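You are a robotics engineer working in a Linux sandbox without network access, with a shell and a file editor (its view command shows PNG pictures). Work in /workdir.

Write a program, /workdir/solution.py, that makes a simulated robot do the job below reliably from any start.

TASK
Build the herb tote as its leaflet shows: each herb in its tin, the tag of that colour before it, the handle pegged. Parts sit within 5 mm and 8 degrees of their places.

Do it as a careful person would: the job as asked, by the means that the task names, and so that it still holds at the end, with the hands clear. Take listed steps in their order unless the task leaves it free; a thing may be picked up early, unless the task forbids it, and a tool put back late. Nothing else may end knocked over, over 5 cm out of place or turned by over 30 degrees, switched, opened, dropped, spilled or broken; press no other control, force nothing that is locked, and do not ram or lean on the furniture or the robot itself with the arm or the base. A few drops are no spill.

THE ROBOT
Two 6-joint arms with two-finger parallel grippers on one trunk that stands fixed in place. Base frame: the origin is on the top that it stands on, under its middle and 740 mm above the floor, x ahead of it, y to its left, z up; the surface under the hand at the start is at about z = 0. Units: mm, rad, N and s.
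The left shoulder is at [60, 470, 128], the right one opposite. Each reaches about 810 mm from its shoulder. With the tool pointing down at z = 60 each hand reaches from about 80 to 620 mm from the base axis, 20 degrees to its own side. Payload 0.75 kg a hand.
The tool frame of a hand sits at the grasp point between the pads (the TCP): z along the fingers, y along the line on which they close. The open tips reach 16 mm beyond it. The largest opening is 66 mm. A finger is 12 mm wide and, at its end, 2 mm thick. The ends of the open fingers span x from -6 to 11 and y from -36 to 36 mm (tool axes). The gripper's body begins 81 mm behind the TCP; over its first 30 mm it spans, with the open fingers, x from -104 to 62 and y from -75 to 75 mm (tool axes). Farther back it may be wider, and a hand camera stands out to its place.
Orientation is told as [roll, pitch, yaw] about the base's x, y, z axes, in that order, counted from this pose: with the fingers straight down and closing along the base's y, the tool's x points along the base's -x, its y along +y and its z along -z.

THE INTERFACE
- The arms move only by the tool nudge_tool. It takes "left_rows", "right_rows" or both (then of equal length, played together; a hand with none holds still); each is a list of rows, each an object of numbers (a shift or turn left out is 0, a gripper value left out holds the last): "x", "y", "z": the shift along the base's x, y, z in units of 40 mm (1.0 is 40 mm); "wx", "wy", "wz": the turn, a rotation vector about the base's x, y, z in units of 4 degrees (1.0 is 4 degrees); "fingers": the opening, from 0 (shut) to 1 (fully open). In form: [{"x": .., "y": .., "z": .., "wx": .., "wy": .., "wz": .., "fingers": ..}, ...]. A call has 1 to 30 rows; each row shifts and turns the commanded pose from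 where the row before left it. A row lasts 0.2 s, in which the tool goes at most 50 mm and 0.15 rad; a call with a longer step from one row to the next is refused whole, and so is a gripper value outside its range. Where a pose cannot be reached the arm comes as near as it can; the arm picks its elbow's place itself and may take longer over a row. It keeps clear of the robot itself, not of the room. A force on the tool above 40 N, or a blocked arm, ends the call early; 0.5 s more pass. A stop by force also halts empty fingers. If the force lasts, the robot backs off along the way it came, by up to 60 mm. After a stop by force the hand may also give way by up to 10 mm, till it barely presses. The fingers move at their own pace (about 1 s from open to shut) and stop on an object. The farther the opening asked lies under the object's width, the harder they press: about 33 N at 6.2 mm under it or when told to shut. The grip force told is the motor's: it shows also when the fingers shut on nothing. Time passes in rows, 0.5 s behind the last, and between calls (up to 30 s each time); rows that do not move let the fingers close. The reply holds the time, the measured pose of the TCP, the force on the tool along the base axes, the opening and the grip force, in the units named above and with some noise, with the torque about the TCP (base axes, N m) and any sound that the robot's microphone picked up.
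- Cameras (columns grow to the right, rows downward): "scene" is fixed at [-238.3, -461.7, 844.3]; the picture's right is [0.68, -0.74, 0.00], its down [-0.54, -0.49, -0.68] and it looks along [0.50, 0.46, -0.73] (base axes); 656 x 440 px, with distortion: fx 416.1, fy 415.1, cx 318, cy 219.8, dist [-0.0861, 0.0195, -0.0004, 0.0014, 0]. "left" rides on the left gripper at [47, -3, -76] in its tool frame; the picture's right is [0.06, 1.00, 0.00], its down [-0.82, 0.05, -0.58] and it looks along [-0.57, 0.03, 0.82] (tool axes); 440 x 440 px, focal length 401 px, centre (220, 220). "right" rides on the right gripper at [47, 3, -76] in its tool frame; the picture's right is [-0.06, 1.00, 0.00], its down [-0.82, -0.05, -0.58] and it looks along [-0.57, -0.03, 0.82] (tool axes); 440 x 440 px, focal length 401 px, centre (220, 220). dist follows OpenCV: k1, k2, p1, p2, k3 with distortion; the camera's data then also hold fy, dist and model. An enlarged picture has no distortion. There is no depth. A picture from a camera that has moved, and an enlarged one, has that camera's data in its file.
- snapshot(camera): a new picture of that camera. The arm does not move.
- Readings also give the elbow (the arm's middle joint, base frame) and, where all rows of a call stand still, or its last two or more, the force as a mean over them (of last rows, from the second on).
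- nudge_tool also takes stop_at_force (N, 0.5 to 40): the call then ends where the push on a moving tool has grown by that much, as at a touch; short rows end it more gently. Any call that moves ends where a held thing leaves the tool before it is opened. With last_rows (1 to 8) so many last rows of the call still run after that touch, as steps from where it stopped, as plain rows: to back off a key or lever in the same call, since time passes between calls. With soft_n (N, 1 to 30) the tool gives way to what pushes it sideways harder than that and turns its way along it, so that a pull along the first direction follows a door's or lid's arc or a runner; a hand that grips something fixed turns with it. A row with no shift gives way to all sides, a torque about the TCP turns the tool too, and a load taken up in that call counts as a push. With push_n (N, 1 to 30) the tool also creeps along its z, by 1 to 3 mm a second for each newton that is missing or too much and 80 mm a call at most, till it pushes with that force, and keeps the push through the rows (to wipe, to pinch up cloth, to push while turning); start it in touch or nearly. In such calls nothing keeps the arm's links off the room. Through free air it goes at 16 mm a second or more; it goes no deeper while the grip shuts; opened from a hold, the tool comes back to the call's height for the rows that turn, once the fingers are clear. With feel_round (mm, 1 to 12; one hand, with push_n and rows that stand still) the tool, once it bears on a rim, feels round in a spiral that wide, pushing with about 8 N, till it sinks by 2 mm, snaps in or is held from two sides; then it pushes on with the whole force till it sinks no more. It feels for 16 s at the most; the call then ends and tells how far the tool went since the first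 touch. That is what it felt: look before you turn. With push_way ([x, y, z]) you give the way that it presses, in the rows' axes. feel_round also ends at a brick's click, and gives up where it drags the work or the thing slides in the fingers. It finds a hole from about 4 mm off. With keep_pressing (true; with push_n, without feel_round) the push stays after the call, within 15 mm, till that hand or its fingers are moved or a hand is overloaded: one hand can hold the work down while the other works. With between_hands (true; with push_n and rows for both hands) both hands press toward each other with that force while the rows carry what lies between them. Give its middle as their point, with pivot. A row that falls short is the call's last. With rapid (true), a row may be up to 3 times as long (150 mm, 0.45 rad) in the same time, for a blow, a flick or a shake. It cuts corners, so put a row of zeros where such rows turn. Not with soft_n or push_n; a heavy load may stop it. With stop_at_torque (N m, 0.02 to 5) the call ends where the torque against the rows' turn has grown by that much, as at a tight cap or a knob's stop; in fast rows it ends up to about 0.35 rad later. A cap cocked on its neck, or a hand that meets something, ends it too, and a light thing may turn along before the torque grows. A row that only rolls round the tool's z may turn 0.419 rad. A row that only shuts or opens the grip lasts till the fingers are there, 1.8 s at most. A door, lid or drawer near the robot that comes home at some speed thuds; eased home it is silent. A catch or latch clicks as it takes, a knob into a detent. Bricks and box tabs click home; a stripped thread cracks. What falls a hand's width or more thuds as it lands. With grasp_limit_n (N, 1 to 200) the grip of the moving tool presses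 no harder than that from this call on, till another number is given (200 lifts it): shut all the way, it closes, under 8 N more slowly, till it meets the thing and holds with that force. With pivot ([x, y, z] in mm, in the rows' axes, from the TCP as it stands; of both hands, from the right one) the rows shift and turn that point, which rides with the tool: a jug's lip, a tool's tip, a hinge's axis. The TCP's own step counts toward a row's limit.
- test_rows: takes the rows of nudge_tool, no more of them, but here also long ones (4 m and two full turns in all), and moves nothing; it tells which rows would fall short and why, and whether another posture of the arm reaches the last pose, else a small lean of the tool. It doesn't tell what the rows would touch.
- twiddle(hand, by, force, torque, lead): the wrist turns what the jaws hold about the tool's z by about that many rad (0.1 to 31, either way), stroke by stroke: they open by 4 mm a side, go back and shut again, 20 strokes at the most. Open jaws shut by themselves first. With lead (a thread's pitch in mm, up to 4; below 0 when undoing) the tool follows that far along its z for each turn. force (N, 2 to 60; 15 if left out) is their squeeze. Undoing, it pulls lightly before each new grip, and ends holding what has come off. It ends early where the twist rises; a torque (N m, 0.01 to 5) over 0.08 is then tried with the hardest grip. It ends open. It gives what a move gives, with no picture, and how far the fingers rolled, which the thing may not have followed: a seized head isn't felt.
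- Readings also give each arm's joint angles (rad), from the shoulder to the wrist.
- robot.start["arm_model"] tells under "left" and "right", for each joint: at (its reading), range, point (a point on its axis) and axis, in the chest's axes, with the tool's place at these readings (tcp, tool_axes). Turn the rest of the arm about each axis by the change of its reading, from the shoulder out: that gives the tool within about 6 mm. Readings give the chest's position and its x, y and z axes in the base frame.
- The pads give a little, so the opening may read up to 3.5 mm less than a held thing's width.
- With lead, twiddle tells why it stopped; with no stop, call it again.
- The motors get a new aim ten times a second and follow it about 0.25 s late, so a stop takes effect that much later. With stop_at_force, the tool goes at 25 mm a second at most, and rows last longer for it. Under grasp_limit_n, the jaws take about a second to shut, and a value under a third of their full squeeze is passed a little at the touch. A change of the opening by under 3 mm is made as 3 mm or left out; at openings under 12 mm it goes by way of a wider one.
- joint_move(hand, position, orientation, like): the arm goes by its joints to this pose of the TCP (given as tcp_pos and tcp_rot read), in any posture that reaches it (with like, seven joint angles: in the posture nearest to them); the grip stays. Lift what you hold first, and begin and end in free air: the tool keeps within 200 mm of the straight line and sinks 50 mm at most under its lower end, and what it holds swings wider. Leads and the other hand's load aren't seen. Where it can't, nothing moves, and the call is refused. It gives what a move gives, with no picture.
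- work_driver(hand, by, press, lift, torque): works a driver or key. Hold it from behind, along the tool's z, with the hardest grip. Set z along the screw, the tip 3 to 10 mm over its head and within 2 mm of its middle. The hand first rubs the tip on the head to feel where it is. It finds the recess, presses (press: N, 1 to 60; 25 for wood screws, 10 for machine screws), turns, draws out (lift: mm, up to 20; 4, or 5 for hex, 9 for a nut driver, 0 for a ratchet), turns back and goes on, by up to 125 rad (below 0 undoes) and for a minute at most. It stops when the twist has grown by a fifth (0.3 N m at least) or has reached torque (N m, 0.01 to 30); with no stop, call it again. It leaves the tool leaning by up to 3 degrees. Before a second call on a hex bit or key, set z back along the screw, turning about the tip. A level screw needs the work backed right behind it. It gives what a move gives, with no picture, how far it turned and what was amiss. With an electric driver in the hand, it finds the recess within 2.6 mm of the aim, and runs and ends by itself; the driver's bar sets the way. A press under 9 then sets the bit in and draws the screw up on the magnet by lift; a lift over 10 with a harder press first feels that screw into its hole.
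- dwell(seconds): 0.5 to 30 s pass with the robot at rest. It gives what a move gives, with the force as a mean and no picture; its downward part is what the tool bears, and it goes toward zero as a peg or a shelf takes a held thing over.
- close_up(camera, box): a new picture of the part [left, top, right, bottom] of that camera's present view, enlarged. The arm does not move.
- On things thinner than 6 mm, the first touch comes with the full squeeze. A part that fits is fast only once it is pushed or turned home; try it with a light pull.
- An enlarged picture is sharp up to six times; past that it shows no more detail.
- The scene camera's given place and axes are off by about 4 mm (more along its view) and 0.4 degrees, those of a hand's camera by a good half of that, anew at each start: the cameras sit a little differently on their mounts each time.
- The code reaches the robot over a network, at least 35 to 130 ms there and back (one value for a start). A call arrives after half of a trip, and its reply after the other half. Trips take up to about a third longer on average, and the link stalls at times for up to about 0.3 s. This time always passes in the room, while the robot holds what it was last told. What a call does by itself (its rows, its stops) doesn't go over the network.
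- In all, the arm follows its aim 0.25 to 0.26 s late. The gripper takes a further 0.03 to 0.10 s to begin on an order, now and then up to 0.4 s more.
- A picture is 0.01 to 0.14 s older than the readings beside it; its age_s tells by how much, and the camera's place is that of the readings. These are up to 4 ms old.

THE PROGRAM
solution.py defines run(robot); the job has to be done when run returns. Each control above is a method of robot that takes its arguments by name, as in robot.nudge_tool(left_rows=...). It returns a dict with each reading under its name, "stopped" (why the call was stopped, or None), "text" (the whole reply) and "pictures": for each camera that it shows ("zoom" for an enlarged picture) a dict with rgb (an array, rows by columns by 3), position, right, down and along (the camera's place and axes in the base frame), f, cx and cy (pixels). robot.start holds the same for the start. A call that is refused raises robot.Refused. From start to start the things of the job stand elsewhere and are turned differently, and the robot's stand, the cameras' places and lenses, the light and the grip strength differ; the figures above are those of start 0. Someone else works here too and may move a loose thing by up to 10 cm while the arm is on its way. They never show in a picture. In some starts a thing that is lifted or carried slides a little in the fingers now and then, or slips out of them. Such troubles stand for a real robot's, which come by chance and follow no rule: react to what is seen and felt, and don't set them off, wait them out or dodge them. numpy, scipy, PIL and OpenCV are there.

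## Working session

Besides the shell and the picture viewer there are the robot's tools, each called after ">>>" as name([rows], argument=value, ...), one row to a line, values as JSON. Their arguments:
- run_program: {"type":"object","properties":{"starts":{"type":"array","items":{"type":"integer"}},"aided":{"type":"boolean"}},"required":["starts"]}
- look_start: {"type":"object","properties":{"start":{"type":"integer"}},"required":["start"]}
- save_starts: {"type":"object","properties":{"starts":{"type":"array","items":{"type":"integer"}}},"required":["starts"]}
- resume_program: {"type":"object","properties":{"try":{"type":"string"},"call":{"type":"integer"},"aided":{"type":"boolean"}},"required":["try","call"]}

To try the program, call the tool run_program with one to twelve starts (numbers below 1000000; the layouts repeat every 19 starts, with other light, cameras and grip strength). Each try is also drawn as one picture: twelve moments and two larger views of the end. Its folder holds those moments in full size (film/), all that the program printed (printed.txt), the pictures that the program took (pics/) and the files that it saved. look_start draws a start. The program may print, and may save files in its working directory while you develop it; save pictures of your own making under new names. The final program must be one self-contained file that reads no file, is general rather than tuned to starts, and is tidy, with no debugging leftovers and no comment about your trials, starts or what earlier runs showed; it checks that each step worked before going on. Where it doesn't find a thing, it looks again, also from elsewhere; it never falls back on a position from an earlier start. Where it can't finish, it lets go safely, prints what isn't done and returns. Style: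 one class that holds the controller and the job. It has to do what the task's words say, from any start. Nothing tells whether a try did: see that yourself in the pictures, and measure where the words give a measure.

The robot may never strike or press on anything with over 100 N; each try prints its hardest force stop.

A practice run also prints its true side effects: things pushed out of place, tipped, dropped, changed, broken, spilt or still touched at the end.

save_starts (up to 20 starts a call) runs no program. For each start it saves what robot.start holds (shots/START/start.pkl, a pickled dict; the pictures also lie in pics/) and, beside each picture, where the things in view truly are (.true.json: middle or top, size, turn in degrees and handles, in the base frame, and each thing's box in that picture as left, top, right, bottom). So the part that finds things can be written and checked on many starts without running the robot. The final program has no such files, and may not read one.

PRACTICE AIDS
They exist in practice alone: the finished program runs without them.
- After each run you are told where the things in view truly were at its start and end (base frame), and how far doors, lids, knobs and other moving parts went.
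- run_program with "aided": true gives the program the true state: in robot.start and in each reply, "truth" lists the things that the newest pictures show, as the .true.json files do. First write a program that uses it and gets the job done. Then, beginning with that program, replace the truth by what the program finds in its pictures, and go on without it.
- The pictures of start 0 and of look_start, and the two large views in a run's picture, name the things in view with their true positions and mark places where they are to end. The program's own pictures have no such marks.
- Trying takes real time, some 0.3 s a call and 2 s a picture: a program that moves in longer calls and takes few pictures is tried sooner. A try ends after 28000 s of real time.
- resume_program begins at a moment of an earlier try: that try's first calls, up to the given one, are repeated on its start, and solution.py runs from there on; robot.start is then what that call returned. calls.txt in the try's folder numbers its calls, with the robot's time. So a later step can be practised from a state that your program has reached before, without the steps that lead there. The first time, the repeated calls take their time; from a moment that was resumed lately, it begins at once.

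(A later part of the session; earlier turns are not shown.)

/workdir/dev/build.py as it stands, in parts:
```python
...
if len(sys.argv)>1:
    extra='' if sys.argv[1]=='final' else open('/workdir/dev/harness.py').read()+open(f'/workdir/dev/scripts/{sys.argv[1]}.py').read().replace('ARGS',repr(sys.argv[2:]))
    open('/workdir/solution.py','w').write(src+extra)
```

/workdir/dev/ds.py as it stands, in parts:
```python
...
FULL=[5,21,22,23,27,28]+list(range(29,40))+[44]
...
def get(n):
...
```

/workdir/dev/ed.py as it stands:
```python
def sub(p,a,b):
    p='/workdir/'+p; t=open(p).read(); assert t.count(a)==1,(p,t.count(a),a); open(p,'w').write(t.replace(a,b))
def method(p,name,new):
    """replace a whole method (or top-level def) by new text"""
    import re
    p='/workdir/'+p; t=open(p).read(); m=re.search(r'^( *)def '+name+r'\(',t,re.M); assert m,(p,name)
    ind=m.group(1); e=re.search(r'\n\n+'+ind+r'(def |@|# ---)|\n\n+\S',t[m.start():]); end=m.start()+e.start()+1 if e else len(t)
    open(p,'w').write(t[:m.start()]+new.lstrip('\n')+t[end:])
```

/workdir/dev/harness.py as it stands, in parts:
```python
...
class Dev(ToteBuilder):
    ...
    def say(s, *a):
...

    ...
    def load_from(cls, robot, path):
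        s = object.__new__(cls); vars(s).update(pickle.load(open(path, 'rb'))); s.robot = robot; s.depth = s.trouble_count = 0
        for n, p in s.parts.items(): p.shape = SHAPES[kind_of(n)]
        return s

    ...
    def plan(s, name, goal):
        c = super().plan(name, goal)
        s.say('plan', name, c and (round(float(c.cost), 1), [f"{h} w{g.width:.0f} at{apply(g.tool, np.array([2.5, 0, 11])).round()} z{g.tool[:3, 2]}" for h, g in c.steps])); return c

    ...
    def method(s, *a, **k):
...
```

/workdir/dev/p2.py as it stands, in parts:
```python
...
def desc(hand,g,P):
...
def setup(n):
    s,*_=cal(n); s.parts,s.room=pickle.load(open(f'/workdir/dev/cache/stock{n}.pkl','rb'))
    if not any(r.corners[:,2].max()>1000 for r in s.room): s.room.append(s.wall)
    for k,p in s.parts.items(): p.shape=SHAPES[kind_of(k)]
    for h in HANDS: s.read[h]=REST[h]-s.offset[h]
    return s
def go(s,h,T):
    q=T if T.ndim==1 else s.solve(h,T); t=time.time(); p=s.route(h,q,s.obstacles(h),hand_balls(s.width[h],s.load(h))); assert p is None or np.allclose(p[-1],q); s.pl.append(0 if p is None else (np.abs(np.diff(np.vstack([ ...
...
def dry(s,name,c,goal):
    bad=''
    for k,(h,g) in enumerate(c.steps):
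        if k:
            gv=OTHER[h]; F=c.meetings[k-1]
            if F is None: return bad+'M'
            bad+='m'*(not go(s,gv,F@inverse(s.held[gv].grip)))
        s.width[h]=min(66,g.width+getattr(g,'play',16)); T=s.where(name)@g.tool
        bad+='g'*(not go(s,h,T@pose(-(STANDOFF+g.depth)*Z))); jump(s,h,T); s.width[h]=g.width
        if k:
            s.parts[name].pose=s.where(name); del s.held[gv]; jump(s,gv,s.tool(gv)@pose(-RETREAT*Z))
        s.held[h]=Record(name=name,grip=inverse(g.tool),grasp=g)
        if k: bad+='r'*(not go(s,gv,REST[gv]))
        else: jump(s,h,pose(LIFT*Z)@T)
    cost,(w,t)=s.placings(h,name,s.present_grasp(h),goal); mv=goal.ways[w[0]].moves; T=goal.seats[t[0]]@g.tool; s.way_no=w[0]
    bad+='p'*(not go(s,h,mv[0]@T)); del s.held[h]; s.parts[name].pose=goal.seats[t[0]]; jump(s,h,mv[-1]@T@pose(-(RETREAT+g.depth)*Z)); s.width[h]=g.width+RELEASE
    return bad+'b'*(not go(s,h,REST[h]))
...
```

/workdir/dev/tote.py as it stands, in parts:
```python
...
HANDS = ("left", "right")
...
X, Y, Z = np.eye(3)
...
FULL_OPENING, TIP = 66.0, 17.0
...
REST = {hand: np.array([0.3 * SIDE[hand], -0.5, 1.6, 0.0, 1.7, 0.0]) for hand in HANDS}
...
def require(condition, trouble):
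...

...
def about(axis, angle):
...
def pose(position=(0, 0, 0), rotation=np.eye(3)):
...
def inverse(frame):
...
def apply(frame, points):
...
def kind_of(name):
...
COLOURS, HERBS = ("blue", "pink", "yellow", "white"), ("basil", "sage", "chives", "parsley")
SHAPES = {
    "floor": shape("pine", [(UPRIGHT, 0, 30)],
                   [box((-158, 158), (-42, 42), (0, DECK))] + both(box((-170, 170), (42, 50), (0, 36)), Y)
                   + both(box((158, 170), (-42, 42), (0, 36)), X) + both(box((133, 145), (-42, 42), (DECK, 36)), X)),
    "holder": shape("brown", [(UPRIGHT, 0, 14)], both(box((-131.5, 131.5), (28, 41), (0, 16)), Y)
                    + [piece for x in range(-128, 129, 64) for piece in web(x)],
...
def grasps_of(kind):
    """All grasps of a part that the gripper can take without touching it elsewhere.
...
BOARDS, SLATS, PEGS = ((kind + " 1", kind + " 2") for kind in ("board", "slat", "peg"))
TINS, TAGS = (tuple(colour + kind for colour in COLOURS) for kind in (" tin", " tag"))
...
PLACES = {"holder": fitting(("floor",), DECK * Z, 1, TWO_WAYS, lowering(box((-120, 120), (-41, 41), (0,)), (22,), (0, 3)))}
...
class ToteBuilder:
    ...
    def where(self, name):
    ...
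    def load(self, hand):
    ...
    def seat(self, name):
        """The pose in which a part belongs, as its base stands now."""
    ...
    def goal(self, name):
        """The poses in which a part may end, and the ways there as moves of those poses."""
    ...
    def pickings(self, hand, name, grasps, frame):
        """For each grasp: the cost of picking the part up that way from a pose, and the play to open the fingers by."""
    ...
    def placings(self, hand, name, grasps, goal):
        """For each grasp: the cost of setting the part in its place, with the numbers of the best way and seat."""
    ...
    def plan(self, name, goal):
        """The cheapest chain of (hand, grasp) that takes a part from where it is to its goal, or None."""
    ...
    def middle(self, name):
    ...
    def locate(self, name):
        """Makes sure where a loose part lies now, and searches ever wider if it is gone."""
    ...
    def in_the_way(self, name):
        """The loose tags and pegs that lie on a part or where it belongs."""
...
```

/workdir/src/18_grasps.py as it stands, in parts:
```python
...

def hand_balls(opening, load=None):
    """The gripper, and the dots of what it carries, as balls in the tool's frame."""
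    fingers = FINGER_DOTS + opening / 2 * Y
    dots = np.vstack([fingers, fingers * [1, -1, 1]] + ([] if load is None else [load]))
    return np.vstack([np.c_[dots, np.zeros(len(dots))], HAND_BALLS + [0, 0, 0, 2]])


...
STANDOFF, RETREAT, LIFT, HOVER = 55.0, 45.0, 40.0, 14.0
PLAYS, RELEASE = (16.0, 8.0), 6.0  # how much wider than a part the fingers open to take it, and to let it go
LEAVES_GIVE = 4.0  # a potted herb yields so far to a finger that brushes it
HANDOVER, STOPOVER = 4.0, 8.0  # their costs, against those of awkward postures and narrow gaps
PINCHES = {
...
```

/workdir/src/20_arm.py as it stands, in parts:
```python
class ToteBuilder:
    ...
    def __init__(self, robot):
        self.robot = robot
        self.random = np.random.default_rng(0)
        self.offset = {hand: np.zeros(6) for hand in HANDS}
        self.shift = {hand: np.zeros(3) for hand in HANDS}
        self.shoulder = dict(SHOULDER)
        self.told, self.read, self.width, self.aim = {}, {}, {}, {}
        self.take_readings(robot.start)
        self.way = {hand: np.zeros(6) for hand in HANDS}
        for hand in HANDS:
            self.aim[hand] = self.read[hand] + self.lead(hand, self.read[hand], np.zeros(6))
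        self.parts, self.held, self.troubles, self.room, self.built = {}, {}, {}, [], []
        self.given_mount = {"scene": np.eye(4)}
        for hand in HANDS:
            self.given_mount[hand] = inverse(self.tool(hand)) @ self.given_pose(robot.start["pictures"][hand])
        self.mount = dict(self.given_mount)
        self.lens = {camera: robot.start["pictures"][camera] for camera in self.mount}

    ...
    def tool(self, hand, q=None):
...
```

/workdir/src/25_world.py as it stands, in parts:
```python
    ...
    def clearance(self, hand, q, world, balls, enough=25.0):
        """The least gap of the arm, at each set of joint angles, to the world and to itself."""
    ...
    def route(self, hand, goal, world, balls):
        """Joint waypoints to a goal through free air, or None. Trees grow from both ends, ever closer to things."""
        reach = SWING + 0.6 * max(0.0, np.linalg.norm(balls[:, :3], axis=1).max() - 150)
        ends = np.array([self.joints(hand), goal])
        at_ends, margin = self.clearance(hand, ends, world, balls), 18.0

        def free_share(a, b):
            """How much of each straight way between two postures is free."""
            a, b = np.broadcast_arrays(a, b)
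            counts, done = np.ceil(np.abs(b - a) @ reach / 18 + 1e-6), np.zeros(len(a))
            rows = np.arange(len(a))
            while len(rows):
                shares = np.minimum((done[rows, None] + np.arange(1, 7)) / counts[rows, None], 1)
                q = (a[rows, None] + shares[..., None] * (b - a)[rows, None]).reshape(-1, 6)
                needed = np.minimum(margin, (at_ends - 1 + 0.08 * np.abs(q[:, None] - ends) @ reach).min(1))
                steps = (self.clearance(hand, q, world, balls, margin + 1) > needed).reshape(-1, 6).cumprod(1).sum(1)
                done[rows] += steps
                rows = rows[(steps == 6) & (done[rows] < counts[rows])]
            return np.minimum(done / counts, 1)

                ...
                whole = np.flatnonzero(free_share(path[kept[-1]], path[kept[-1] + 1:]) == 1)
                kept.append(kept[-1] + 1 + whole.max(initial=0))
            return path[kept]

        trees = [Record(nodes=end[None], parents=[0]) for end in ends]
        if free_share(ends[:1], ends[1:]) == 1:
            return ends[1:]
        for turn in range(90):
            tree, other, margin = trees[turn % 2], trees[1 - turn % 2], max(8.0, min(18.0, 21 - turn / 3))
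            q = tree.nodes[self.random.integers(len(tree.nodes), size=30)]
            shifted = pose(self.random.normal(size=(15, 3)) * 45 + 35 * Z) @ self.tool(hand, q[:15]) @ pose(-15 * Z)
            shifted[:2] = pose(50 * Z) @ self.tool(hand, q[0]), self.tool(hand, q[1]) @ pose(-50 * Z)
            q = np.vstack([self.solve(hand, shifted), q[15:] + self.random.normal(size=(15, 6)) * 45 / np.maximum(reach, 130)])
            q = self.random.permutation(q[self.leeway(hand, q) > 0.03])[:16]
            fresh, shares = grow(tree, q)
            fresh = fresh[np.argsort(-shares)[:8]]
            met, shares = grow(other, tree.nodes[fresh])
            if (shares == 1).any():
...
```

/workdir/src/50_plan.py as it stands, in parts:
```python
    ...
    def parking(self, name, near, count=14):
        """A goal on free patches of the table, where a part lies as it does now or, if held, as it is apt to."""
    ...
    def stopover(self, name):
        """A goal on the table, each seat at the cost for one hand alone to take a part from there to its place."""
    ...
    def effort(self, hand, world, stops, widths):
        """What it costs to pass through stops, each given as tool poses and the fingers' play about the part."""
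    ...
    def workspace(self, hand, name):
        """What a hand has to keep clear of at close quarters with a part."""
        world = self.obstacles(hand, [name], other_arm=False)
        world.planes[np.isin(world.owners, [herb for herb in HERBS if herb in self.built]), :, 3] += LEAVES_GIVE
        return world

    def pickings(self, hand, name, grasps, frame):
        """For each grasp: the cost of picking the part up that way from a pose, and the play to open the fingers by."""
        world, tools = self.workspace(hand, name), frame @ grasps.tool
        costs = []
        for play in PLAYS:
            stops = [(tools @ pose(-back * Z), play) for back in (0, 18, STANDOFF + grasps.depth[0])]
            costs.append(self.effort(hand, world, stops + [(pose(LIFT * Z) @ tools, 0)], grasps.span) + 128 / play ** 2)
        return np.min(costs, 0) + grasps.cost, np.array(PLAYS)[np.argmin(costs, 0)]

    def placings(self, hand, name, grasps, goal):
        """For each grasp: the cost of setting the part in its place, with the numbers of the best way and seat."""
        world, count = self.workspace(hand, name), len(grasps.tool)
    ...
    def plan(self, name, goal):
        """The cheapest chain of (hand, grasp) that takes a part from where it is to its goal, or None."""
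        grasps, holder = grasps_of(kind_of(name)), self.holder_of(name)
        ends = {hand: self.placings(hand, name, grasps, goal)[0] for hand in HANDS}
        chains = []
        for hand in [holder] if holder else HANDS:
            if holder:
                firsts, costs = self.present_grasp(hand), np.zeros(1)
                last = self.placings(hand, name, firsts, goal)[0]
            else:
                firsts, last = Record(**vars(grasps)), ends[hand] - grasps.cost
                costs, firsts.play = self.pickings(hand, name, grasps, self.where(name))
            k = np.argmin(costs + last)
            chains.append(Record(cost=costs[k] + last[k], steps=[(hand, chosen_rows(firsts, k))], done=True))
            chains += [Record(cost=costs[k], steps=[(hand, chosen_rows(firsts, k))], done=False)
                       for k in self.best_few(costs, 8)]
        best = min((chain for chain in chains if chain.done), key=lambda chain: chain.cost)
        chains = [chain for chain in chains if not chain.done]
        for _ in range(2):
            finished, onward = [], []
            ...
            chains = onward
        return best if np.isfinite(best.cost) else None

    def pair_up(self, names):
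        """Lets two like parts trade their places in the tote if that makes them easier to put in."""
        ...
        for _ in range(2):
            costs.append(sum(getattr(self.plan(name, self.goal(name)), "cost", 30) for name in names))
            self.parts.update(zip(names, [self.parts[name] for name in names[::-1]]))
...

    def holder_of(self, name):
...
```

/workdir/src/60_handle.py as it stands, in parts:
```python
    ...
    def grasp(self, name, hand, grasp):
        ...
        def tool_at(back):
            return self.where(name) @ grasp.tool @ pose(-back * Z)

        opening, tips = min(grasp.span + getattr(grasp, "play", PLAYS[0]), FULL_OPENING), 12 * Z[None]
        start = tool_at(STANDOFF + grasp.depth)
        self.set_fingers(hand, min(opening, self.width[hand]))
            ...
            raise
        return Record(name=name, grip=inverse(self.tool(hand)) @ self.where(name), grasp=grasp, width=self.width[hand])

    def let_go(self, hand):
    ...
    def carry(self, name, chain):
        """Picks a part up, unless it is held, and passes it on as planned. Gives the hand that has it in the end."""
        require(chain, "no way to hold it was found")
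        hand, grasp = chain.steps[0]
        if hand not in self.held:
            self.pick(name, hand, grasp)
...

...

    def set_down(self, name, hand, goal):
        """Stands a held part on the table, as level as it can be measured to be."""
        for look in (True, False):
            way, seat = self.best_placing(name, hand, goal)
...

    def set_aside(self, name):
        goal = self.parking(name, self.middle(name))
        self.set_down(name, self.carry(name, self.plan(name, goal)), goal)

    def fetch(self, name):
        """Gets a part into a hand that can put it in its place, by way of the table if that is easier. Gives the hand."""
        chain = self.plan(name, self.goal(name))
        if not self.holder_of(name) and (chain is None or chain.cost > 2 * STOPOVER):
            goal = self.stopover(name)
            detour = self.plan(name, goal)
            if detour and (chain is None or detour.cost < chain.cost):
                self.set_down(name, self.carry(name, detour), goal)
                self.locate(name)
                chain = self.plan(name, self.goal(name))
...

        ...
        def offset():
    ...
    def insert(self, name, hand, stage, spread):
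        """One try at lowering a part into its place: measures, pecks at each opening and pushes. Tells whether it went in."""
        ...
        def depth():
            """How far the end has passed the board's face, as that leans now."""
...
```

```bash
cd /workdir/dev; export OMP_NUM_THREADS=1; ONLY=board,handle,slat python3 p2.py 28 35 44 | cut -c1-200; ls ../runs | tr '\n' ' ' | cut -c1-1500; python3 - <<'EOF'
from p2 import *
for n in (28,44,35):
    s=setup(n)
    print(n,{k:(s.middle(k).round().astype(int).tolist(), round(float(np.degrees(np.arctan2(s.where(k)[1,0],s.where(k)[0,0]))))) for k in ('floor','handle','slat 1','slat 2','rack','stand','board 1','board 2')})
    print(' leaflet', s.leaflet.corners.round().astype(int).tolist())
EOF
```

```text
28 board 1    0.1s (1.1, 'gb', np.int64(0), ['l w12 at[0,0,159] t0'])
28 board 2    0.1s (0.8, '', np.int64(0), ['l w12 at[0,-4,160] t40'])
28 slat 1     1.1s (12.1, '', np.int64(2), ['l w8 at[0,0,29] t0', 'r w34 at[-73,-3,17] t90'])
28 slat 2     0.9s (11.3, '', np.int64(2), ['l w8 at[0,0,29] t20', 'r w34 at[73,-3,17] t90'])
28 handle     0.3s None
28   1aGB  1a   12b   11b   None  route max 0.8 sum 3 detour 0.9 1.3
35 board 1    0.1s (1.1, 'gb', np.int64(0), ['l w12 at[0,0,159] t0'])
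35 board 2    0.1s (0.8, '', np.int64(0), ['l w12 at[0,-3,160] t30'])
35 slat 1     0.4s (12.4, '', np.int64(2), ['l w8 at[-64,0,32] t0'])
35 slat 2     1.1s (10.4, '', np.int64(2), ['l w8 at[0,0,29] t20', 'r w34 at[-73,3,17] t90'])
35 handle     0.3s (0.9, '', np.int64(0), ['l w18 at[0,0,0] t0'])
35   1aGB  1a   12a   10b    1a   route max 0.8 sum 4 detour 1.0 1.9
44 board 1    0.1s (1.0, '', np.int64(0), ['l w12 at[0,-4,160] t40'])
44 board 2    0.1s (1.9, '', np.int64(0), ['l w42 at[-3,0,200] t60'])
44 slat 1     0.3s None
44 slat 2     1.6s (10.5, '', np.int64(2), ['r w8 at[0,0,29] t30', 'l w34 at[71,4,17] t90'])
44 handle     0.4s (0.9, '', np.int64(1), ['l w18 at[0,0,0] t40'])
44   1a    2a   None  11b    1a   route max 0.3 sum 1 detour 1.1 1.5
002_start1 003_start5 004_start5 005_start24 005_start5 006_start24 007_start2 007_start5 008_start5 009_start5 010_start5 011_start5 012_start19 012_start20 012_start21 012_start22 012_start23 012_start25 012_start26 012_start27 012_start28 013_start29 013_start30 013_start31 013_start32 013_start33 013_start34 013_start35 013_start36 013_start37 013_start38 013_start39 013_start44 014_start27 014_start37 015_start27 015_start37 016_start21 017_start21 018_start21 018_start22 018_start27 018_start32 019_start22 019_start27 019_start31 019_start36 020_start21 020_start22 020_start24 020_start27 020_start29 020_start31 020_start33 020_start36 021_start23 021_start25 021_start26 021_start29 021_start31 021_start36 022_start25 023_start21 023_start23 023_start25 023_start26 023_start27 023_start29 023_start31 023_start32 023_start35 023_start36 
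28 {'floor': ([264, 179, 18], -91), 'handle': ([523, 154, 9], 91), 'slat 1': ([405, 195, 22], 93), 'slat 2': ([445, 197, 22], 93), 'rack': ([446, 197, 8], 93), 'stand': ([471, 567, 12], 86), 'board 1': ([471, 572, 114], 86), 'board 2': ([475, 637, 114], 86)}
 leaflet [[539, 407, 1], [691, 407, 263], [538, -37, 1], [690, -37, 263], [743, 406, 0], [741, -38, 0]]
44 {'floor': ([292, 5, 18], -90), 'handle': ([470, 4, 25], 91), 'slat 1': ([390, 2, 22], 91), 'slat 2': ([430, 3, 22], 91), 'rack': ([431, 3, 10], 91), 'stand': ([507, 341, 13], 86), 'board 1': ([507, 345, 114], 86), 'board 2': ([512, 411, 114], 86)}
 leaflet [[536, 239, 1], [687, 239, 264], [536, -205, 1], [688, -205, 264], [739, 239, 0], [740, -205, 0]]
35 {'floor': ([284, 202, 18], -90), 'handle': ([479, 203, 26], 91), 'slat 1': ([399, 203, 23], 90), 'slat 2': ([439, 203, 23], 90), 'rack': ([440, 203, 10], 90), 'stand': ([467, 543, 15], 90), 'board 1': ([466, 613, 116], 90), 'board 2': ([467, 547, 116], 90)}
 leaflet [[510, 377, 1], [662, 378, 263], [515, -67, 1], [666, -65, 263], [714, 379, 0], [718, -65, 0]]
```

>>> look_start(start=9)

```text
time: 0.0
left_tcp_pos: [374.5, 445.5, 308.5]
left_tcp_rot: [0.003, 0.014, 0.0]
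left_contact_force: [0.5, -0.3, -0.3]
left_wrist_torque: [0.02, -0.03, 0.01]
left_gripper_width: 66.0
left_finger_force: 0.0
left_joint angles: [0.079, -0.105, 0.0, 1.421, -0.002, 1.84, 0.077]
left_elbow: [87.8, 468.0, 433.2]
right_tcp_pos: [288.7, 6.5, 217.5]
right_tcp_rot: [-0.009, 0.003, 0.005]
right_contact_force: [0.2, 0.6, 0.8]
right_wrist_torque: [0.0, 0.03, 0.0]
right_gripper_width: 66.0
right_finger_force: 0.0
right_joint angles: [1.122, 0.798, 0.0, 0.354, 0.002, 2.0, 1.119]
right_elbow: [171.1, -239.0, 295.0]
chest position: [0.0, -0.0, 128.0]
chest axes: [[1.0, 0.0004, 0.0], [-0.0004, 1.0, 0.0], [0.0, 0.0, 1.0]]
pictures: runs/024_start9/pics/000_scene.png, runs/024_start9/pics/000_right.png, runs/024_start9/pics/000_left.png
```

View /workdir/runs/024_start9/pics/000_scene.png

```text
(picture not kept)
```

```bash
cd /workdir; python3 - <<'EOF'
import json
for t in json.load(open('runs/024_start9/pics/000_scene.true.json')) if isinstance(json.load(open('runs/024_start9/pics/000_scene.true.json')),list) else json.load(open('runs/024_start9/pics/000_scene.true.json')).values():
    print(str(t)[:200])
EOF
cat src/35_survey.py | sed -n 1,139p
```

```text
    # ---------------------------------------------------------------- first look and calibration

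    def rest(self, hand):
        """Takes an empty hand out of the way."""
        if hand not in self.held and np.abs(self.joints(hand) - REST[hand]).max() > 0.1:
            self.travel(hand, REST[hand])

    def rise(self):
        """Brings both hands from their start to above all that may stand on the table."""
        for hand in HANDS:
            raised = self.joints(hand) + np.outer(np.arange(0.1, 0.7, 0.05), [0, -1, 0.1, 0, 0.4, 0])
            high = self.tool(hand, raised)[:, 2, 3] > 335
            self.follow(hand, [raised[high.argmax() if high.any() else -1]])
        self.room = list(UNSEEN)
        for hand in HANDS:
            self.rest(hand)

    def table_pictures(self, scatter=0.0):
        """Pictures of the whole table: from above by both hands, and by the fixed camera in enlarged windows."""
        views = []
        for hand in HANDS:
            world, balls = self.obstacles(hand), hand_balls(FULL_OPENING)
            spots = SURVEY * [1, SIDE[hand], 1, 1, SIDE[hand]] + scatter * self.random.uniform(-1, 1, SURVEY.shape)
            for spot in spots:
                q = self.aiming(hand, spot[:3], np.r_[spot[3:], 0], np.radians(np.arange(-180, 180, 10)))
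                q = q[(self.leeway(hand, q) > 0.03) & (self.clearance(hand, q, world, balls) > 15)]
                if len(q) and self.travel(hand, q[np.argmin(np.abs(q - self.joints(hand)) @ SWING)]):
                    views.append(self.look(hand))
            self.rest(hand)
        patch = box((-165, 165), (-125, 125), (0, 60))
        views += [self.look_at("scene", patch + (x, y, 0)) for x in (190, 520) for y in range(-400, 700, 250)]
        return [view for view in views if view]

    def leaflet_pictures(self):
        views = []
        for hand in HANDS:
            for q in self.leaflet_postures(hand, self.obstacles(hand), hand_balls(FULL_OPENING)):
                if self.travel(hand, q):
                    views.append(self.look(hand, (45, 45, 395, 395)))
            self.rest(hand)
        return views + [view for view in [self.look_at("scene", LEAFLET_ZONE + box((-80, 80), (-260, 300), (-130, 130)))] if view]

    def leaflet_postures(self, hand, world, balls, count=10):
        """Postures, as unlike as can be, in which the hand's camera faces the leaflet."""
        eyes = self.random.uniform((100, -450, 280), (560, 500, 620), (9000, 3))
        away = np.linalg.norm(eyes - LEAFLET_ZONE, axis=1)
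        eyes = eyes[(away > 330) & (away < 560) & (unit(eyes - LEAFLET_ZONE) @ LEAFLET_FACING > 0.68)]
        q = self.aiming(hand, eyes, LEAFLET_ZONE, self.random.uniform(-np.pi, np.pi, len(eyes)))
        q = q[(self.leeway(hand, q) > 0.08) & (q[:, 4] > 0.6) & (np.abs(q[:, 2] - 1.55) < 0.8)][:500]
        q = q[self.clearance(hand, q, world, balls) > 20]
        chosen = [q[0]]
        while len(chosen) <= count:
            distance = np.linalg.norm((q[:, None] - chosen) * [1.5, 1.5, 1.2, 1, 1.2, 0.6], axis=-1)
            chosen.append(q[distance.min(1).argmax()])
        chosen, tour = chosen[1:], [self.joints(hand)]
        while chosen:
            tour.append(chosen.pop(np.argmin(np.abs(chosen - tour[-1]) @ SWING)))
        return tour[1:]

    def leaflet_matches(self, views):
        """Spots of the leaflet's print that show in two pictures: both pictures' numbers, both pixels."""
        sift, matcher, rows = cv2.SIFT_create(900), cv2.BFMatcher(), []
        found = [sift.detectAndCompute(cv2.cvtColor(view.rgb, cv2.COLOR_RGB2GRAY), None) for view in views]
        for a, b in itertools.combinations([k for k, (spots, _) in enumerate(found) if len(spots) > 30], 2):
            pixels = np.array([found[a][0][best.queryIdx].pt + found[b][0][best.trainIdx].pt
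                               for best, second in matcher.knnMatch(found[a][1], found[b][1], k=2)
                               if best.distance < 0.75 * second.distance])
            if len(pixels) >= 25:
                agree = np.flatnonzero(cv2.findHomography(pixels[:, :2], pixels[:, 2:], cv2.RANSAC, 1.2)[1])
                if len(agree) >= 20:
                    rows += [np.r_[a, b, pair - 0.25] for pair in pixels[self.random.permutation(agree)[:25]]]
        return np.array(rows).reshape(-1, 6)

    def calibrate(self, views):
        """Finds the joints' offsets, the cameras' mounts and the leaflet, from pictures of its flat print."""
        matches = self.leaflet_matches(views)
        if len(matches) < 500:
            return False
        first, second = matches[:, :2].T.astype(int)
        focal, centre = np.array([[view.focal] for view in views]), np.array([view.centre for view in views])
        sights = np.c_[(matches[:, 2:4] - centre[first]) / focal[first], np.ones(len(first))]
        on_hand = np.repeat([4.0, 0.004], 3)
        spread = np.r_[np.full(12, 0.03), on_hand, on_hand, 1.7 * on_hand, 200, 0.5, 0.5,
                       np.full(6, 5.0), np.full(3 * len(views), 0.002)]

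        def misses(scaled):
            values = scaled * spread
            self.offset = dict(zip(HANDS, values[:12].reshape(2, 6)))
            self.shift = dict(zip(HANDS, values[33:39].reshape(2, 3)))
            for camera, step in zip(HANDS + ("scene",), values[12:30].reshape(3, 6)):
                self.mount[camera] = moved(self.given_mount[camera], step)
            for view in views:
                self.place_view(view)
            frames = np.array([view.pose for view in views])
            eyes, axes = frames[:, :3, 3], spin(values[39:].reshape(-1, 3)) @ frames[:, :3, :3]
            facing = spin(np.r_[0, values[31:33]]) @ LEAFLET_FACING
            rays = np.einsum("nij,nj->ni", axes[first], sights)
            depth = ((LEAFLET_ZONE - eyes[first]) @ facing + values[30]) / (rays @ facing)
            spots = eyes[first] + rays * depth[:, None]
            local = np.einsum("nji,nj->ni", axes[second], spots - eyes[second])
            pixels = local[:, :2] / local[:, 2:] * focal[second] + centre[second]
            return np.r_[(pixels - matches[:, 4:]).ravel() / 0.8, scaled], spots, facing

        scaled = np.zeros(len(spread))
        for turn in range(7):
            miss = misses(scaled)[0]
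            slope = np.array([misses(scaled + 1e-4 * along)[0] - miss for along in np.eye(len(scaled))]) / 1e-4
            slope[33:39, :2 * len(matches)] *= turn > 2
            weight = np.where(np.arange(len(miss)) < 2 * len(matches), 1 / (1 + (turn > 1) * miss ** 2 / 4), 1)
            scaled = scaled - np.linalg.solve((slope * weight) @ slope.T, slope @ (weight * miss))
        miss, spots, facing = misses(scaled)
        across = unit(np.cross(Z, facing))
        up = np.cross(facing, across)
        foot = spots.mean(0) - up * spots[:, 2].mean() / up[2]
        foot += across * np.percentile((spots - foot) @ across, (0.3, 99.7)).mean()
        sheet = foot + box((-222, 222), (0, 303), (2,)) @ np.array([across, up, facing])
        self.leaflet = convex(np.vstack([sheet, sheet[1::2] * [1, 1, 0] - 60 * facing * [1, 1, 0]]))
        self.wall = convex(box((sheet[1::2, 0].mean() + 50, 1000), (-1200, 1200), (0, 1200)))
        for hand in HANDS:
            change = self.motors(hand, self.told[hand]) - self.read[hand]
            self.read[hand], self.aim[hand] = self.read[hand] + change, self.aim[hand] + change
        return np.median(np.abs(miss)) < 1

    def level(self, views):
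        """Shifts each arm and the fixed camera so that all see the tote's floor at one place, flat on the table."""
        floor = self.parts["floor"]
        across = unit(floor.pose[:3, 1] * [1, 1, 0]) * np.sign(floor.pose[:2, 1] @ floor.pose[:2, 3])
        floor.pose = pose(floor.pose[:3, 3] * [1, 1, 0], np.c_[np.cross(across, Z), across, Z])
        for camera in self.mount:
            own, body = [view for view in views if view.camera == camera], self.body("floor", floor.pose, 2.5, 0.005)
            self.fit([body], own)
            if body.support > 0.45 and body.seen > 100:
                change = floor.pose[:3, 3] - body.pose[:3, 3]
                if camera in HANDS:
                    self.shoulder[camera] = self.shoulder[camera] + change
                else:
                    self.mount[camera] = pose(change @ own[0].given[:3, :3]) @ self.mount[camera]
        for view in views:
            self.place_view(view)Traceback (most recent call last):
  File "<stdin>", line 2, in <module>
FileNotFoundError: [Errno 2] No such file or directory: 'runs/024_start9/pics/000_scene.true.json'
```

```bash
cd /workdir/dev; export OMP_NUM_THREADS=1; cat ../src/10_solids.py | sed -n 55,120p; cat > q4.py <<'EOF'
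from p2 import *
import tote
def upto(s,name):
    for k in PLACES:
        if k==name: break
        if k in s.parts: s.parts[k].pose=s.seat(k); s.built.append(k)
        else: s.parts[k]=Record(shape=SHAPES[kind_of(k)],pose=s.seat(k)); s.built.append(k)
if __name__=='__main__':
  for n,name in ((44,'slat 1'),(30,'slat 1'),(36,'slat 1')):
    s=setup(n); upto(s,name); G=grasps_of(kind_of(name))
    for give in (4,6,8):
        tote.LEAVES_GIVE=give
        print(n,give,[(round(float(s.pickings(h,name,G,s.where(name))[0].min()),1), round(float(s.placings(h,name,G,s.goal(name))[0].min()),1)) for h in HANDS], end=' ')
        c=s.plan(name,s.goal(name)); print(c and (round(float(c.cost),1),[desc(h,g,s.where(name) if k==0 else s.seat(name)) for k,(h,g) in enumerate(c.steps)]))
EOF
python3 q4.py
```

```text
    result = np.full(points.shape[:-1], enough, np.float32)
    flat, least = np.ascontiguousarray(points.reshape(-1, 3).T, np.float32), result.reshape(-1)
    radii = np.broadcast_to(radii, result.shape).reshape(-1).astype(np.float32)
    low, high = flat - (radii + enough), flat + (radii + enough)
    for k in np.flatnonzero(((world.low < high.max(1)) & (world.high > low.min(1))).all(1)):
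        near = np.flatnonzero(low[2] < world.high[k, 2])
        for axis in (1, 0):
            near = near[(low[axis, near] < world.high[k, axis]) & (high[axis, near] > world.low[k, axis])]
        if len(near):
            sides = np.maximum(world.planes[k, :, :3] @ flat[:, near] + world.planes[k, :, 3:], -99)
            outside = np.maximum(world.low[k, :, None] - flat[:, near], flat[:, near] - world.high[k, :, None])
            bounds = np.linalg.norm(np.maximum(outside, 0), axis=0)
            distance = np.maximum(sides.max(0), np.where(bounds > 0, bounds, -99))
            least[near] = np.minimum(least[near], distance - radii[near])
    return result.min(-1)


def hidden(world, eye, points, slack=0.0):
    """Which points the solids, shrunk by `slack`, hide from the eye."""
    result = np.zeros(len(points), bool)
    rays = (eye - points).astype(np.float32)
    middle, radius = (world.low + world.high) / 2, np.linalg.norm(world.high - world.low, axis=1) / 2
    along = np.clip((middle - eye) @ unit(-rays).T, 0, np.linalg.norm(rays, axis=1))
    miss = ((middle - eye) ** 2).sum(1)[:, None] - 2 * along * ((middle - eye) @ unit(-rays).T) + along ** 2
    for k, close in enumerate(miss < radius[:, None] ** 2):
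        near = np.flatnonzero(close & ~result)
        if len(near):
            normals = world.planes[k, :, :3]
            depth, rate = normals @ points[near].T + world.planes[k, :, 3:] + slack, normals @ rays[near].T
            cross = -depth / np.where(np.abs(rate) < 1e-6, 1e-6, rate)
            enter = np.where(rate <= -1e-6, cross, 0).max(0)
            leave = np.where(rate > -1e-6, cross, 1).min(0)
            result[near] = np.maximum(enter, 0) < np.minimum(leave, 1)
    return result


# -------------------------------------------------------------------- the robot's shape

def finger_piece(*sections):
    """A stretch of the finger on the +y side of the shut gripper, from (z, x range, y range) cuts."""
    return convex(np.vstack([box(x, y, (z,)) for z, x, y in sections]))


FINGER_CUTS = ((TIP, (-1, 8), (0, 1.8)), (0, (-9, 13), (1.5, 9.5)), (-30, (-22, 20), (4, 24.5)),
               (-45, (-27, 28), (5.5, 28)), (-68, (-21, 21), (7.5, 28)))
FINGER = [finger_piece(a, b) for a, b in zip(FINGER_CUTS, FINGER_CUTS[1:])]
FINGER_DOTS = dots_on(FINGER, 7.0)
# Boxes of the arm: index of the link frame, corners, size of the balls that stand for the box.
ARM_BOXES = ((1, box((-22, 22), (-50, 50), (-25, 75)), 60), (1, box((-17, 17), (-22, 22), (75, 270)), 50),
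             (1, box((-22, 85), (-50, 50), (265, 328)), 60), (2, box((-24, 24), (-52, 52), (-25, 80)), 55),
             (2, box((-20, 20), (-24, 24), (80, 215)), 48), (3, box((-26, 26), (-36, 36), (-90, 22)), 40),
             (4, box((-30, 30), (-33, 33), (0, 75)), 40), (5, box((-40, 16), (-22, 22), (-132, -96)), 30),
             (5, box((-22, 22), (-75, 75), (-96, -68)), 22), (5, box((22, 63), (-12, 12), (-98, -72)), 21),
             (5, box((-112, -62), (-22, 22), (-135, -90)), 26), (5, box((-62, -40), (-16, 16), (-132, -112)), 32))
ARM_SOLIDS = [(link, convex(corners)) for link, corners, _ in ARM_BOXES]
ARM_BALLS = [(link, balls_in(corners, cell)) for link, corners, cell in ARM_BOXES]
HAND_BALLS = np.vstack([balls for link, balls in ARM_BALLS if link == 5])
FOOT = [convex(drum(106, 0, 22)), convex(drum(68, 22, 82)), convex(drum(60, 82, 150)),
        convex(box((-205, -60), (-48, 48), (0, 72)))]
TRUNK = [convex(drum(47, 0, 50)), convex(drum(40, 50, 115)),
         convex(np.vstack([ring(27, 90), ring(28, 580) - 160 * X])), convex(box((-190, -60), (-60, 60), (580, 760)))]
TABLE = convex(box((-400, 900), (-1200, 1200), (-200, 0)))
UNSEEN = [convex(box((x, 900), (-1200, 1200), (0, z))) for x, z in ((-100, 175), (370, 285), (690, 1200))]
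OUTSKIRTS = [convex(box((200, 900), y, (0, 290))) for y in ((-1200, -640), (780, 1200))]
CLUTTER_HEIGHT = 75.0

44 4 [(inf, 11.7), (inf, 22.2)] None
44 6 [(inf, 6.8), (16.9, 19.4)] (47.5, ['r w8 at[-8,0,32] t10', 'l w34 at[71,-4,17] t90', 'r w8 at[-64,0,29] t30'])
44 8 [(inf, 3.3), (8.0, 7.9)] (18.8, ['r w8 at[-9,0,32] t20'])
30 4 [(4.5, 11.7), (30.1, 22.2)] (24.6, ['l w8 at[8,0,32] t0'])
30 6 [(2.4, 6.5), (21.6, 22.2)] (8.9, ['l w8 at[8,0,32] t0'])
30 8 [(1.8, 3.3), (17.8, 10.7)] (5.1, ['l w8 at[8,0,29] t20'])
36 4 [(9.3, 11.7), (1.2, 22.2)] (23.0, ['r w8 at[-64,0,32] t10'])
36 6 [(6.6, 6.8), (1.2, 19.6)] (11.9, ['l w8 at[64,0,32] t1'])
36 8 [(5.6, 3.3), (1.2, 8.1)] (8.8, ['l w8 at[64,0,29] t1'])
```

```bash
cd /workdir; python3 - <<'EOF'
import sys; sys.path.insert(0,'dev')
from ed import *
sub('src/25_world.py', '''        at_ends, margin = self.clearance(hand, ends, world, balls), 18.0
''', '''        at_ends, margin, lane = self.clearance(hand, ends, world, balls), 18.0, 0.0
''')
sub('src/25_world.py', '''                needed = np.minimum(margin, (at_ends - 1 + 0.08 * np.abs(q[:, None] - ends) @ reach).min(1))
''', '''                beyond = np.maximum(np.abs(q[:, None] - ends) @ reach - lane, 0)
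                needed = np.minimum(margin, (at_ends - 1 + 0.08 * beyond).min(1))
''')
sub('src/25_world.py', '''            tree, other, margin = trees[turn % 2], trees[1 - turn % 2], max(8.0, min(18.0, 21 - turn / 3))
''', '''            tree, other = trees[turn % 2], trees[1 - turn % 2]
            margin, lane = np.clip(21 - turn / 3, 8, 18), np.clip(6 * turn - 20, 0, 70)
''')
sub('src/18_grasps.py', '''LEAVES_GIVE = 4.0  # a potted herb yields so far to a finger that brushes it
''', '''LEAVES_GIVE = (4.0, 8.0)  # a potted herb yields so far to a hand that brushes it: easily, and at the most
SKEW = 0.2  # the handle rolls into line with fingers that come at it so much askew
''')
sub('src/50_plan.py', '''[herb for herb in HERBS if herb in self.built]), :, 3] += LEAVES_GIVE''', '''[herb for herb in HERBS if herb in self.built]), :, 3] += self.give''')
sub('src/20_arm.py', '''        self.parts, self.held, self.troubles, self.room, self.built = {}, {}, {}, [], []
''', '''        self.parts, self.held, self.troubles, self.room, self.built = {}, {}, {}, [], []
        self.give = LEAVES_GIVE[0]
''')
method('src/50_plan.py', 'pickings', '''    def pickings(self, hand, name, grasps, frame):
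        """For each grasp: the cost of picking the part up that way from a pose, the fingers' play and their skew."""
        world, costs = self.workspace(hand, name), []
        manners = [(play, 0) for play in PLAYS] + [(PLAYS[1], skew) for skew in (-SKEW, SKEW) if name == "handle"]
        for play, skew in manners:
            tools = skewed(frame, skew) @ grasps.tool
            stops = [(tools @ pose(-back * Z), play) for back in (0, 18, STANDOFF + grasps.depth[0])]
            stops.append((pose(LIFT * Z) @ tools, 0))
            costs.append(self.effort(hand, world, stops, grasps.span) + 128 / play ** 2 + 30 * abs(skew))
        return np.min(costs, 0) + grasps.cost, *np.array(manners)[np.argmin(costs, 0)].T
''')
sub('src/18_grasps.py', '''def hand_balls(''', '''def skewed(frame, skew):
    """A part's pose, rolled about its length and raised enough for the lower finger to stay off the table."""
    return pose(16 * abs(skew) * Z) @ frame @ pose(rotation=about(X, skew))


def hand_balls(''')
sub('src/50_plan.py', '''                costs, firsts.play = self.pickings''', '''                costs, firsts.play, firsts.skew = self.pickings''')
sub('src/50_plan.py', '''        return best if np.isfinite(best.cost) else None
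''', '''        best.goal = goal
        return best
''')
sub('src/50_plan.py', '''to its goal, or None."""''', '''to its goal, or one of infinite cost."""''')
sub('src/50_plan.py', '''sum(getattr(self.plan(name, self.goal(name)), "cost", 30) for name in names)''', '''sum(min(self.plan(name, self.goal(name)).cost, 30) for name in names)''')
sub('src/50_plan.py', '''    def pair_up(self''', '''    def next_leg(self, name):
        """The best chain toward a part's place: all the way, or to a stopover on the table."""
        for self.give in LEAVES_GIVE:
            chain = self.plan(name, self.goal(name))
            chain.final = True
            if not self.holder_of(name) and chain.cost > 2 * STOPOVER:
                detour = self.plan(name, self.stopover(name))
                chain, detour.final = min(chain, detour, key=lambda each: each.cost), False
            if chain.cost < 30:
                break
        return chain

    def pair_up(self''')
method('src/60_handle.py', 'set_aside', '''    def set_aside(self, name):
        self.set_down(name, self.plan(name, self.parking(name, self.middle(name))))
''')
method('src/60_handle.py', 'fetch', '''    def fetch(self, name):
        """Gets a part into a hand that can put it in its place, by way of the table if that is easier. Gives the hand."""
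        chain = self.next_leg(name)
        if not chain.final:
            self.set_down(name, chain)
            self.locate(name)
            chain = self.plan(name, self.goal(name))
        return self.carry(name, chain)
''')
sub('src/60_handle.py', '''    def set_down(self, name, hand, goal):
        """Stands a held part on the table, as level as it can be measured to be."""
''', '''    def set_down(self, name, chain):
        """Takes a part to a place on the table and stands it there, as level as it can be measured to be."""
        hand, goal = self.carry(name, chain), chain.goal
''')
sub('src/60_handle.py', '''        require(chain, "no way to hold it was found")
        hand, grasp = chain.steps[0]
        if hand''', '''        require(chain.cost < np.inf, "no way to hold it was found")
        hand, grasp = chain.steps[0]
        if hand''')
sub('src/60_handle.py', '''        require(chain, "no way to hold it was found")
''', '''        require(chain.cost < np.inf, "no way to hold it was found")
''')
sub('src/60_handle.py', '''            return self.where(name) @ grasp.tool @ pose(-back * Z)

        opening, tips = min(grasp.span + getattr(grasp, "play", PLAYS[0]), FULL_OPENING), 12 * Z[None]
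''', '''            return skewed(self.where(name), skew) @ grasp.tool @ pose(-back * Z)

        play, skew = getattr(grasp, "play", PLAYS[0]), getattr(grasp, "skew", 0)
        opening, tips = min(grasp.span + play, FULL_OPENING), 12 * Z[None]
''')
sub('src/60_handle.py', '''        return Record(name=name, grip=inverse(self.tool(hand)) @ self.where(name), grasp=grasp, width=self.width[hand])
''', '''        grip = inverse(self.tool(hand)) @ self.where(name) @ pose(rotation=about(X, skew))
        return Record(name=name, grip=grip, grasp=grasp, width=self.width[hand])
''')
sub('dev/harness.py', '''s.say('plan', name, c and (round(float(c.cost), 1), [f"{h} w{g.width:.0f}''', '''s.say('plan', name, f'give {s.give}', (round(float(c.cost), 1), [f"{h} w{g.width:.0f} k{getattr(g, 'skew', 0)}''')
sub('dev/harness.py', '''s.depth = s.trouble_count = 0''', '''s.depth = s.trouble_count = 0; s.give = LEAVES_GIVE[0]''')
sub('dev/p2.py', '''    for h in HANDS: s.read[h]=REST[h]-s.offset[h]
    return s''', '''    for h in HANDS: s.read[h]=REST[h]-s.offset[h]
    s.give=LEAVES_GIVE[0]
    return s''')
t=open('dev/p2.py').read()
t=t[:t.index("if __name__")]+'''def leg(s,n,name,c):
    P=s.where(name); ok=c.cost<np.inf; bad=dry(s,name,c,c.goal) if ok else ''; s.held={}
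    for h in HANDS: s.read[h]=REST[h]-s.offset[h]
    if int(sys.argv[1])>1: print(n,f'{name:10s} give {s.give}',(round(float(c.cost),1),bad,int(s.way_no),[desc(h,g,P if k==0 else s.where(name))+f" k{getattr(g,'skew',0)}" for k,(h,g) in enumerate(c.steps)]) if ok else None,flush=True)
    return f"{c.cost:.0f}{'abc'[len(c.steps)-1]}{bad.upper()}{'!'*(s.give>4)}" if ok else 'None'
if __name__=='__main__':
  only=os.environ.get('ONLY')
  for n in FULL[int(sys.argv[1])::2] if int(sys.argv[1])<2 else map(int,sys.argv[1:]):
    s=setup(n); row=[]; s.rt=[0]; s.pl=[1]
    for name in PLACES:
        if name not in s.parts: s.parts[name]=Record(shape=SHAPES[kind_of(name)],pose=s.seat(name)); row.append('-'); continue
        if not only or any(o in name for o in only.split(',')):
            txt=''
            if name==PEGS[0]: s.pair_up(PEGS)
            for o in s.in_the_way(name) if name not in TAGS+PEGS else (): txt+='['+leg(s,n,o,s.plan(o,s.parking(o,s.middle(o))))+']'
            c=s.next_leg(name); txt+=leg(s,n,name,c)
            if not c.final: txt+='>'+leg(s,n,name,s.plan(name,s.goal(name)))
            row.append(txt)
        s.parts[name].pose=s.seat(name); s.built.append(name)
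    print(f'{n:2d}',' '.join(f'{r:4s}' for r in row),f'route max {max(s.rt):.1f}',flush=True)
'''
t=t.replace("T=s.where(name)@g.tool\n","T=skewed(s.where(name),getattr(g,'skew',0))@g.tool\n")
open('dev/p2.py','w').write(t)
EOF
python3 dev/build.py; cd dev; export OMP_NUM_THREADS=1; (python3 p2.py 0 > /tmp/p0.txt 2>&1 &  python3 p2.py 1 > /tmp/p1.txt 2>&1; wait); echo "   hold brd1 brd2 blue pink yell whit basi sage chiv pars sla1 sla2 tagb tagp tagy tagw hand peg1 peg2"; sort /tmp/p0.txt /tmp/p1.txt | cut -c1-190
```

```text
   hold brd1 brd2 blue pink yell whit basi sage chiv pars sla1 sla2 tagb tagp tagy tagw hand peg1 peg2
 5 9a   1a   2a   1a   1a   1a   10a  2a   2a   2a   7a   12a  11b  4a   3a   7b   7b   1a   3a   6a   route max 0.4
21 12a  1a   2a   1a   1a   1a   1a   2a   2a   2a   2a   13a  11b  8b   6b   7b   7b   1a   3a   13a>3a route max 0.3
22 6a   1a   2a   1a   1a   1a   1a   2a   2a   2a   3a   11b  10b  7b   7b   7b   7b   1a   3a   10a  route max 1.0
23 [1a]10a 1a   2a   1a   1a   1a   1a   2a   2a   2a   6a   12a  10b  8b   2a   8b   18b  1a   3a   6a   route max 0.3
27 [1a]6a 1a   2a   1a   1a   1a   1a   2a   2a   2a   2a   12a  11b  7b   6b   6b   11b  1a   3a   7a   route max 0.3
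28 [1a]16a 1a   1a   1a   1a   4a   1a   7a   2a   11a  4a   12b  11b  13c  13c  12c  13c  10a  3a   5a   route max 0.2
29 [5a]6a 1a   2a   1a   1a   1a   1a   2a   2a   2a   2a   13a  11b  2a   7b   6b   7b   1a   3a   13a>3a route max 0.5
30 5a   1a   2a   1a   1a   1a   1a   3a   2a   2a   6a   25a  10b  9b   7b   7b   7b   1a   3a   7a   route max 0.3
31 7a   1a   2a   1a   1a   1a   1a   2a   2a   2a   2a   12a  11b  7b   7b   7b   7b   1a   3a   7a   route max 0.3
32 4a   1a   2a   1a   1a   1a   1a   2a   2a   2a   2a   10b  10b  7b   6b   7b   7b   1a   3a   3a   route max 0.4
33 11a  1a   2a   1a   1a   1a   5a   2a   2a   2a   6a   12bP 10b  3a   4a   8b   6b   1a   4a   5a   route max 2.7
34 10a  [1a]1a 2a   1a   1a   1a   1a   2a   2a   2a   5a   11b  11b  5a   8b   7b   7b   3a   3a   6a   route max 0.3
35 [None]5a 1a   1a   2a   1a   10a>1a 4a   11a>2a 2a   11a>2a 2a   12a  11b  16c  14c  2a   3a   1a   3a   5a   route max 0.3
36 7a   1a   2a   1a   1a   1a   1a   2a   2a   2a   4a   22a>12a 11b  7b   6b   7b   7b   2a   3a   12a>3a route max 0.6
37 [5a][1a]None 1a   2a   1a   1a   1a   1a   2a   2a   2a   2a   10b  10b  7b   9b   11b  2a   1a   3a   3a   route max 0.3
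38 9a   1a   2a   1a   1a   1a   -    2a   2a   2a   6a   11b  11b  9b   7b   7b   8b   2a   3a   5a   route max 0.2
39 9a   1a   2a   1a   1a   1a   1a   2a   2a   2a   6a   12b  11b  3a   7b   11b  7b   1a   3a   6a   route max 1.5
44 [3a][3a]7a 1a   2a   1a   1a   1a   1a   2a   2a   2a   3a   19a! 11b  7b   7b   3a   6b   1a   3a   3a   route max 0.3
```

```bash
cd /workdir; python3 - <<'EOF'
import sys; sys.path.insert(0,'dev')
from ed import *
sub('src/18_grasps.py', 'HANDOVER, STOPOVER = 4.0, 8.0', 'HANDOVER, STOPOVER = 4.0, 10.0')
sub('src/50_plan.py', 'chain.cost > 2 * STOPOVER', 'chain.cost > STOPOVER + 6')
EOF
python3 dev/build.py; cd dev; export OMP_NUM_THREADS=1; ONLY=holder,handle python3 p2.py 37 35 28 | cut -c1-200; python3 - <<'EOF'
from p2 import *
for n in (37,35):
    s=setup(n); H=s.where('holder')
    print(n,'holder',s.middle('holder').round(), {k:apply(inverse(H),s.middle(k)).round().tolist() for k in s.parts if np.linalg.norm(s.middle(k)-s.middle('holder'))<220})
    G=grasps_of('holder')
    print([(h,round(float(s.pickings(h,'holder',G,H)[0].min()),1), round(float(s.placings(h,'holder',G,s.goal('holder'))[0].min()),1)) for h in HANDS])
EOF
ls ../runs/013_start37/ ../runs/013_start37/pics | head -20
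```

```text
37 yellow tag give 4.0 (5.5, '', 0, ['l w38 at[0,-2,0] t24 k0.0'])
37 white tag  give 4.0 (1.3, '', 0, ['l w44 at[0,-2,12] t31 k0.0'])
37 holder     give 8.0 None
37 handle     give 4.0 (1.0, '', 1, ['l w18 at[0,0,0] t40 k0.0'])
37 [5a][1a]None 1a   route max 0.1
35 white tag  give 4.0 None
35 holder     give 4.0 (5.1, '', 1, ['l w9 at[0,0,9] t10 k0.0'])
35 handle     give 4.0 (0.9, '', 0, ['l w18 at[0,0,0] t0 k0.0'])
35 [None]5a 1a   route max 0.2
28 yellow tag give 4.0 (1.5, '', 0, ['l w38 at[13,-2,0] t3 k0.0'])
28 holder     give 4.0 (16.3, '', 1, ['l w9 at[0,0,9] t0 k0.0'])
28 handle     give 4.0 (10.4, '', 0, ['l w18 at[0,0,0] t0 k-0.2'])
28 [1a]16a 10a  route max 0.1
37 holder [239. 371.   6.] {'holder': [0.0, 0.0, 8.0], 'rail': [-55.0, -124.0, 18.0], 'pink tag': [52.0, -82.0, 10.0], 'yellow tag': [-112.0, -8.0, 12.0], 'white tag': [-63.0, 53.0, 16.0]}
[('left', inf, 1.3), ('right', inf, 1.3)]
35 holder [203. 560.   9.] {'holder': [-0.0, 0.0, 8.0], 'rail': [-55.0, -151.0, 17.0], 'pink tag': [-151.0, -50.0, 10.0], 'white tag': [-88.0, -4.0, 7.0]}
[('left', 3.6, 1.3), ('right', inf, inf)]
../runs/013_start37/:
calls.txt
film
film.png
pics
printed.txt
solution.py
survey.pkl

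../runs/013_start37/pics:
000_left.json
000_left.png
000_right.json
000_right.png
000_scene.json
000_scene.png
010_zoom.json
010_zoom.png
013_zoom.json
013_zoom.png
```

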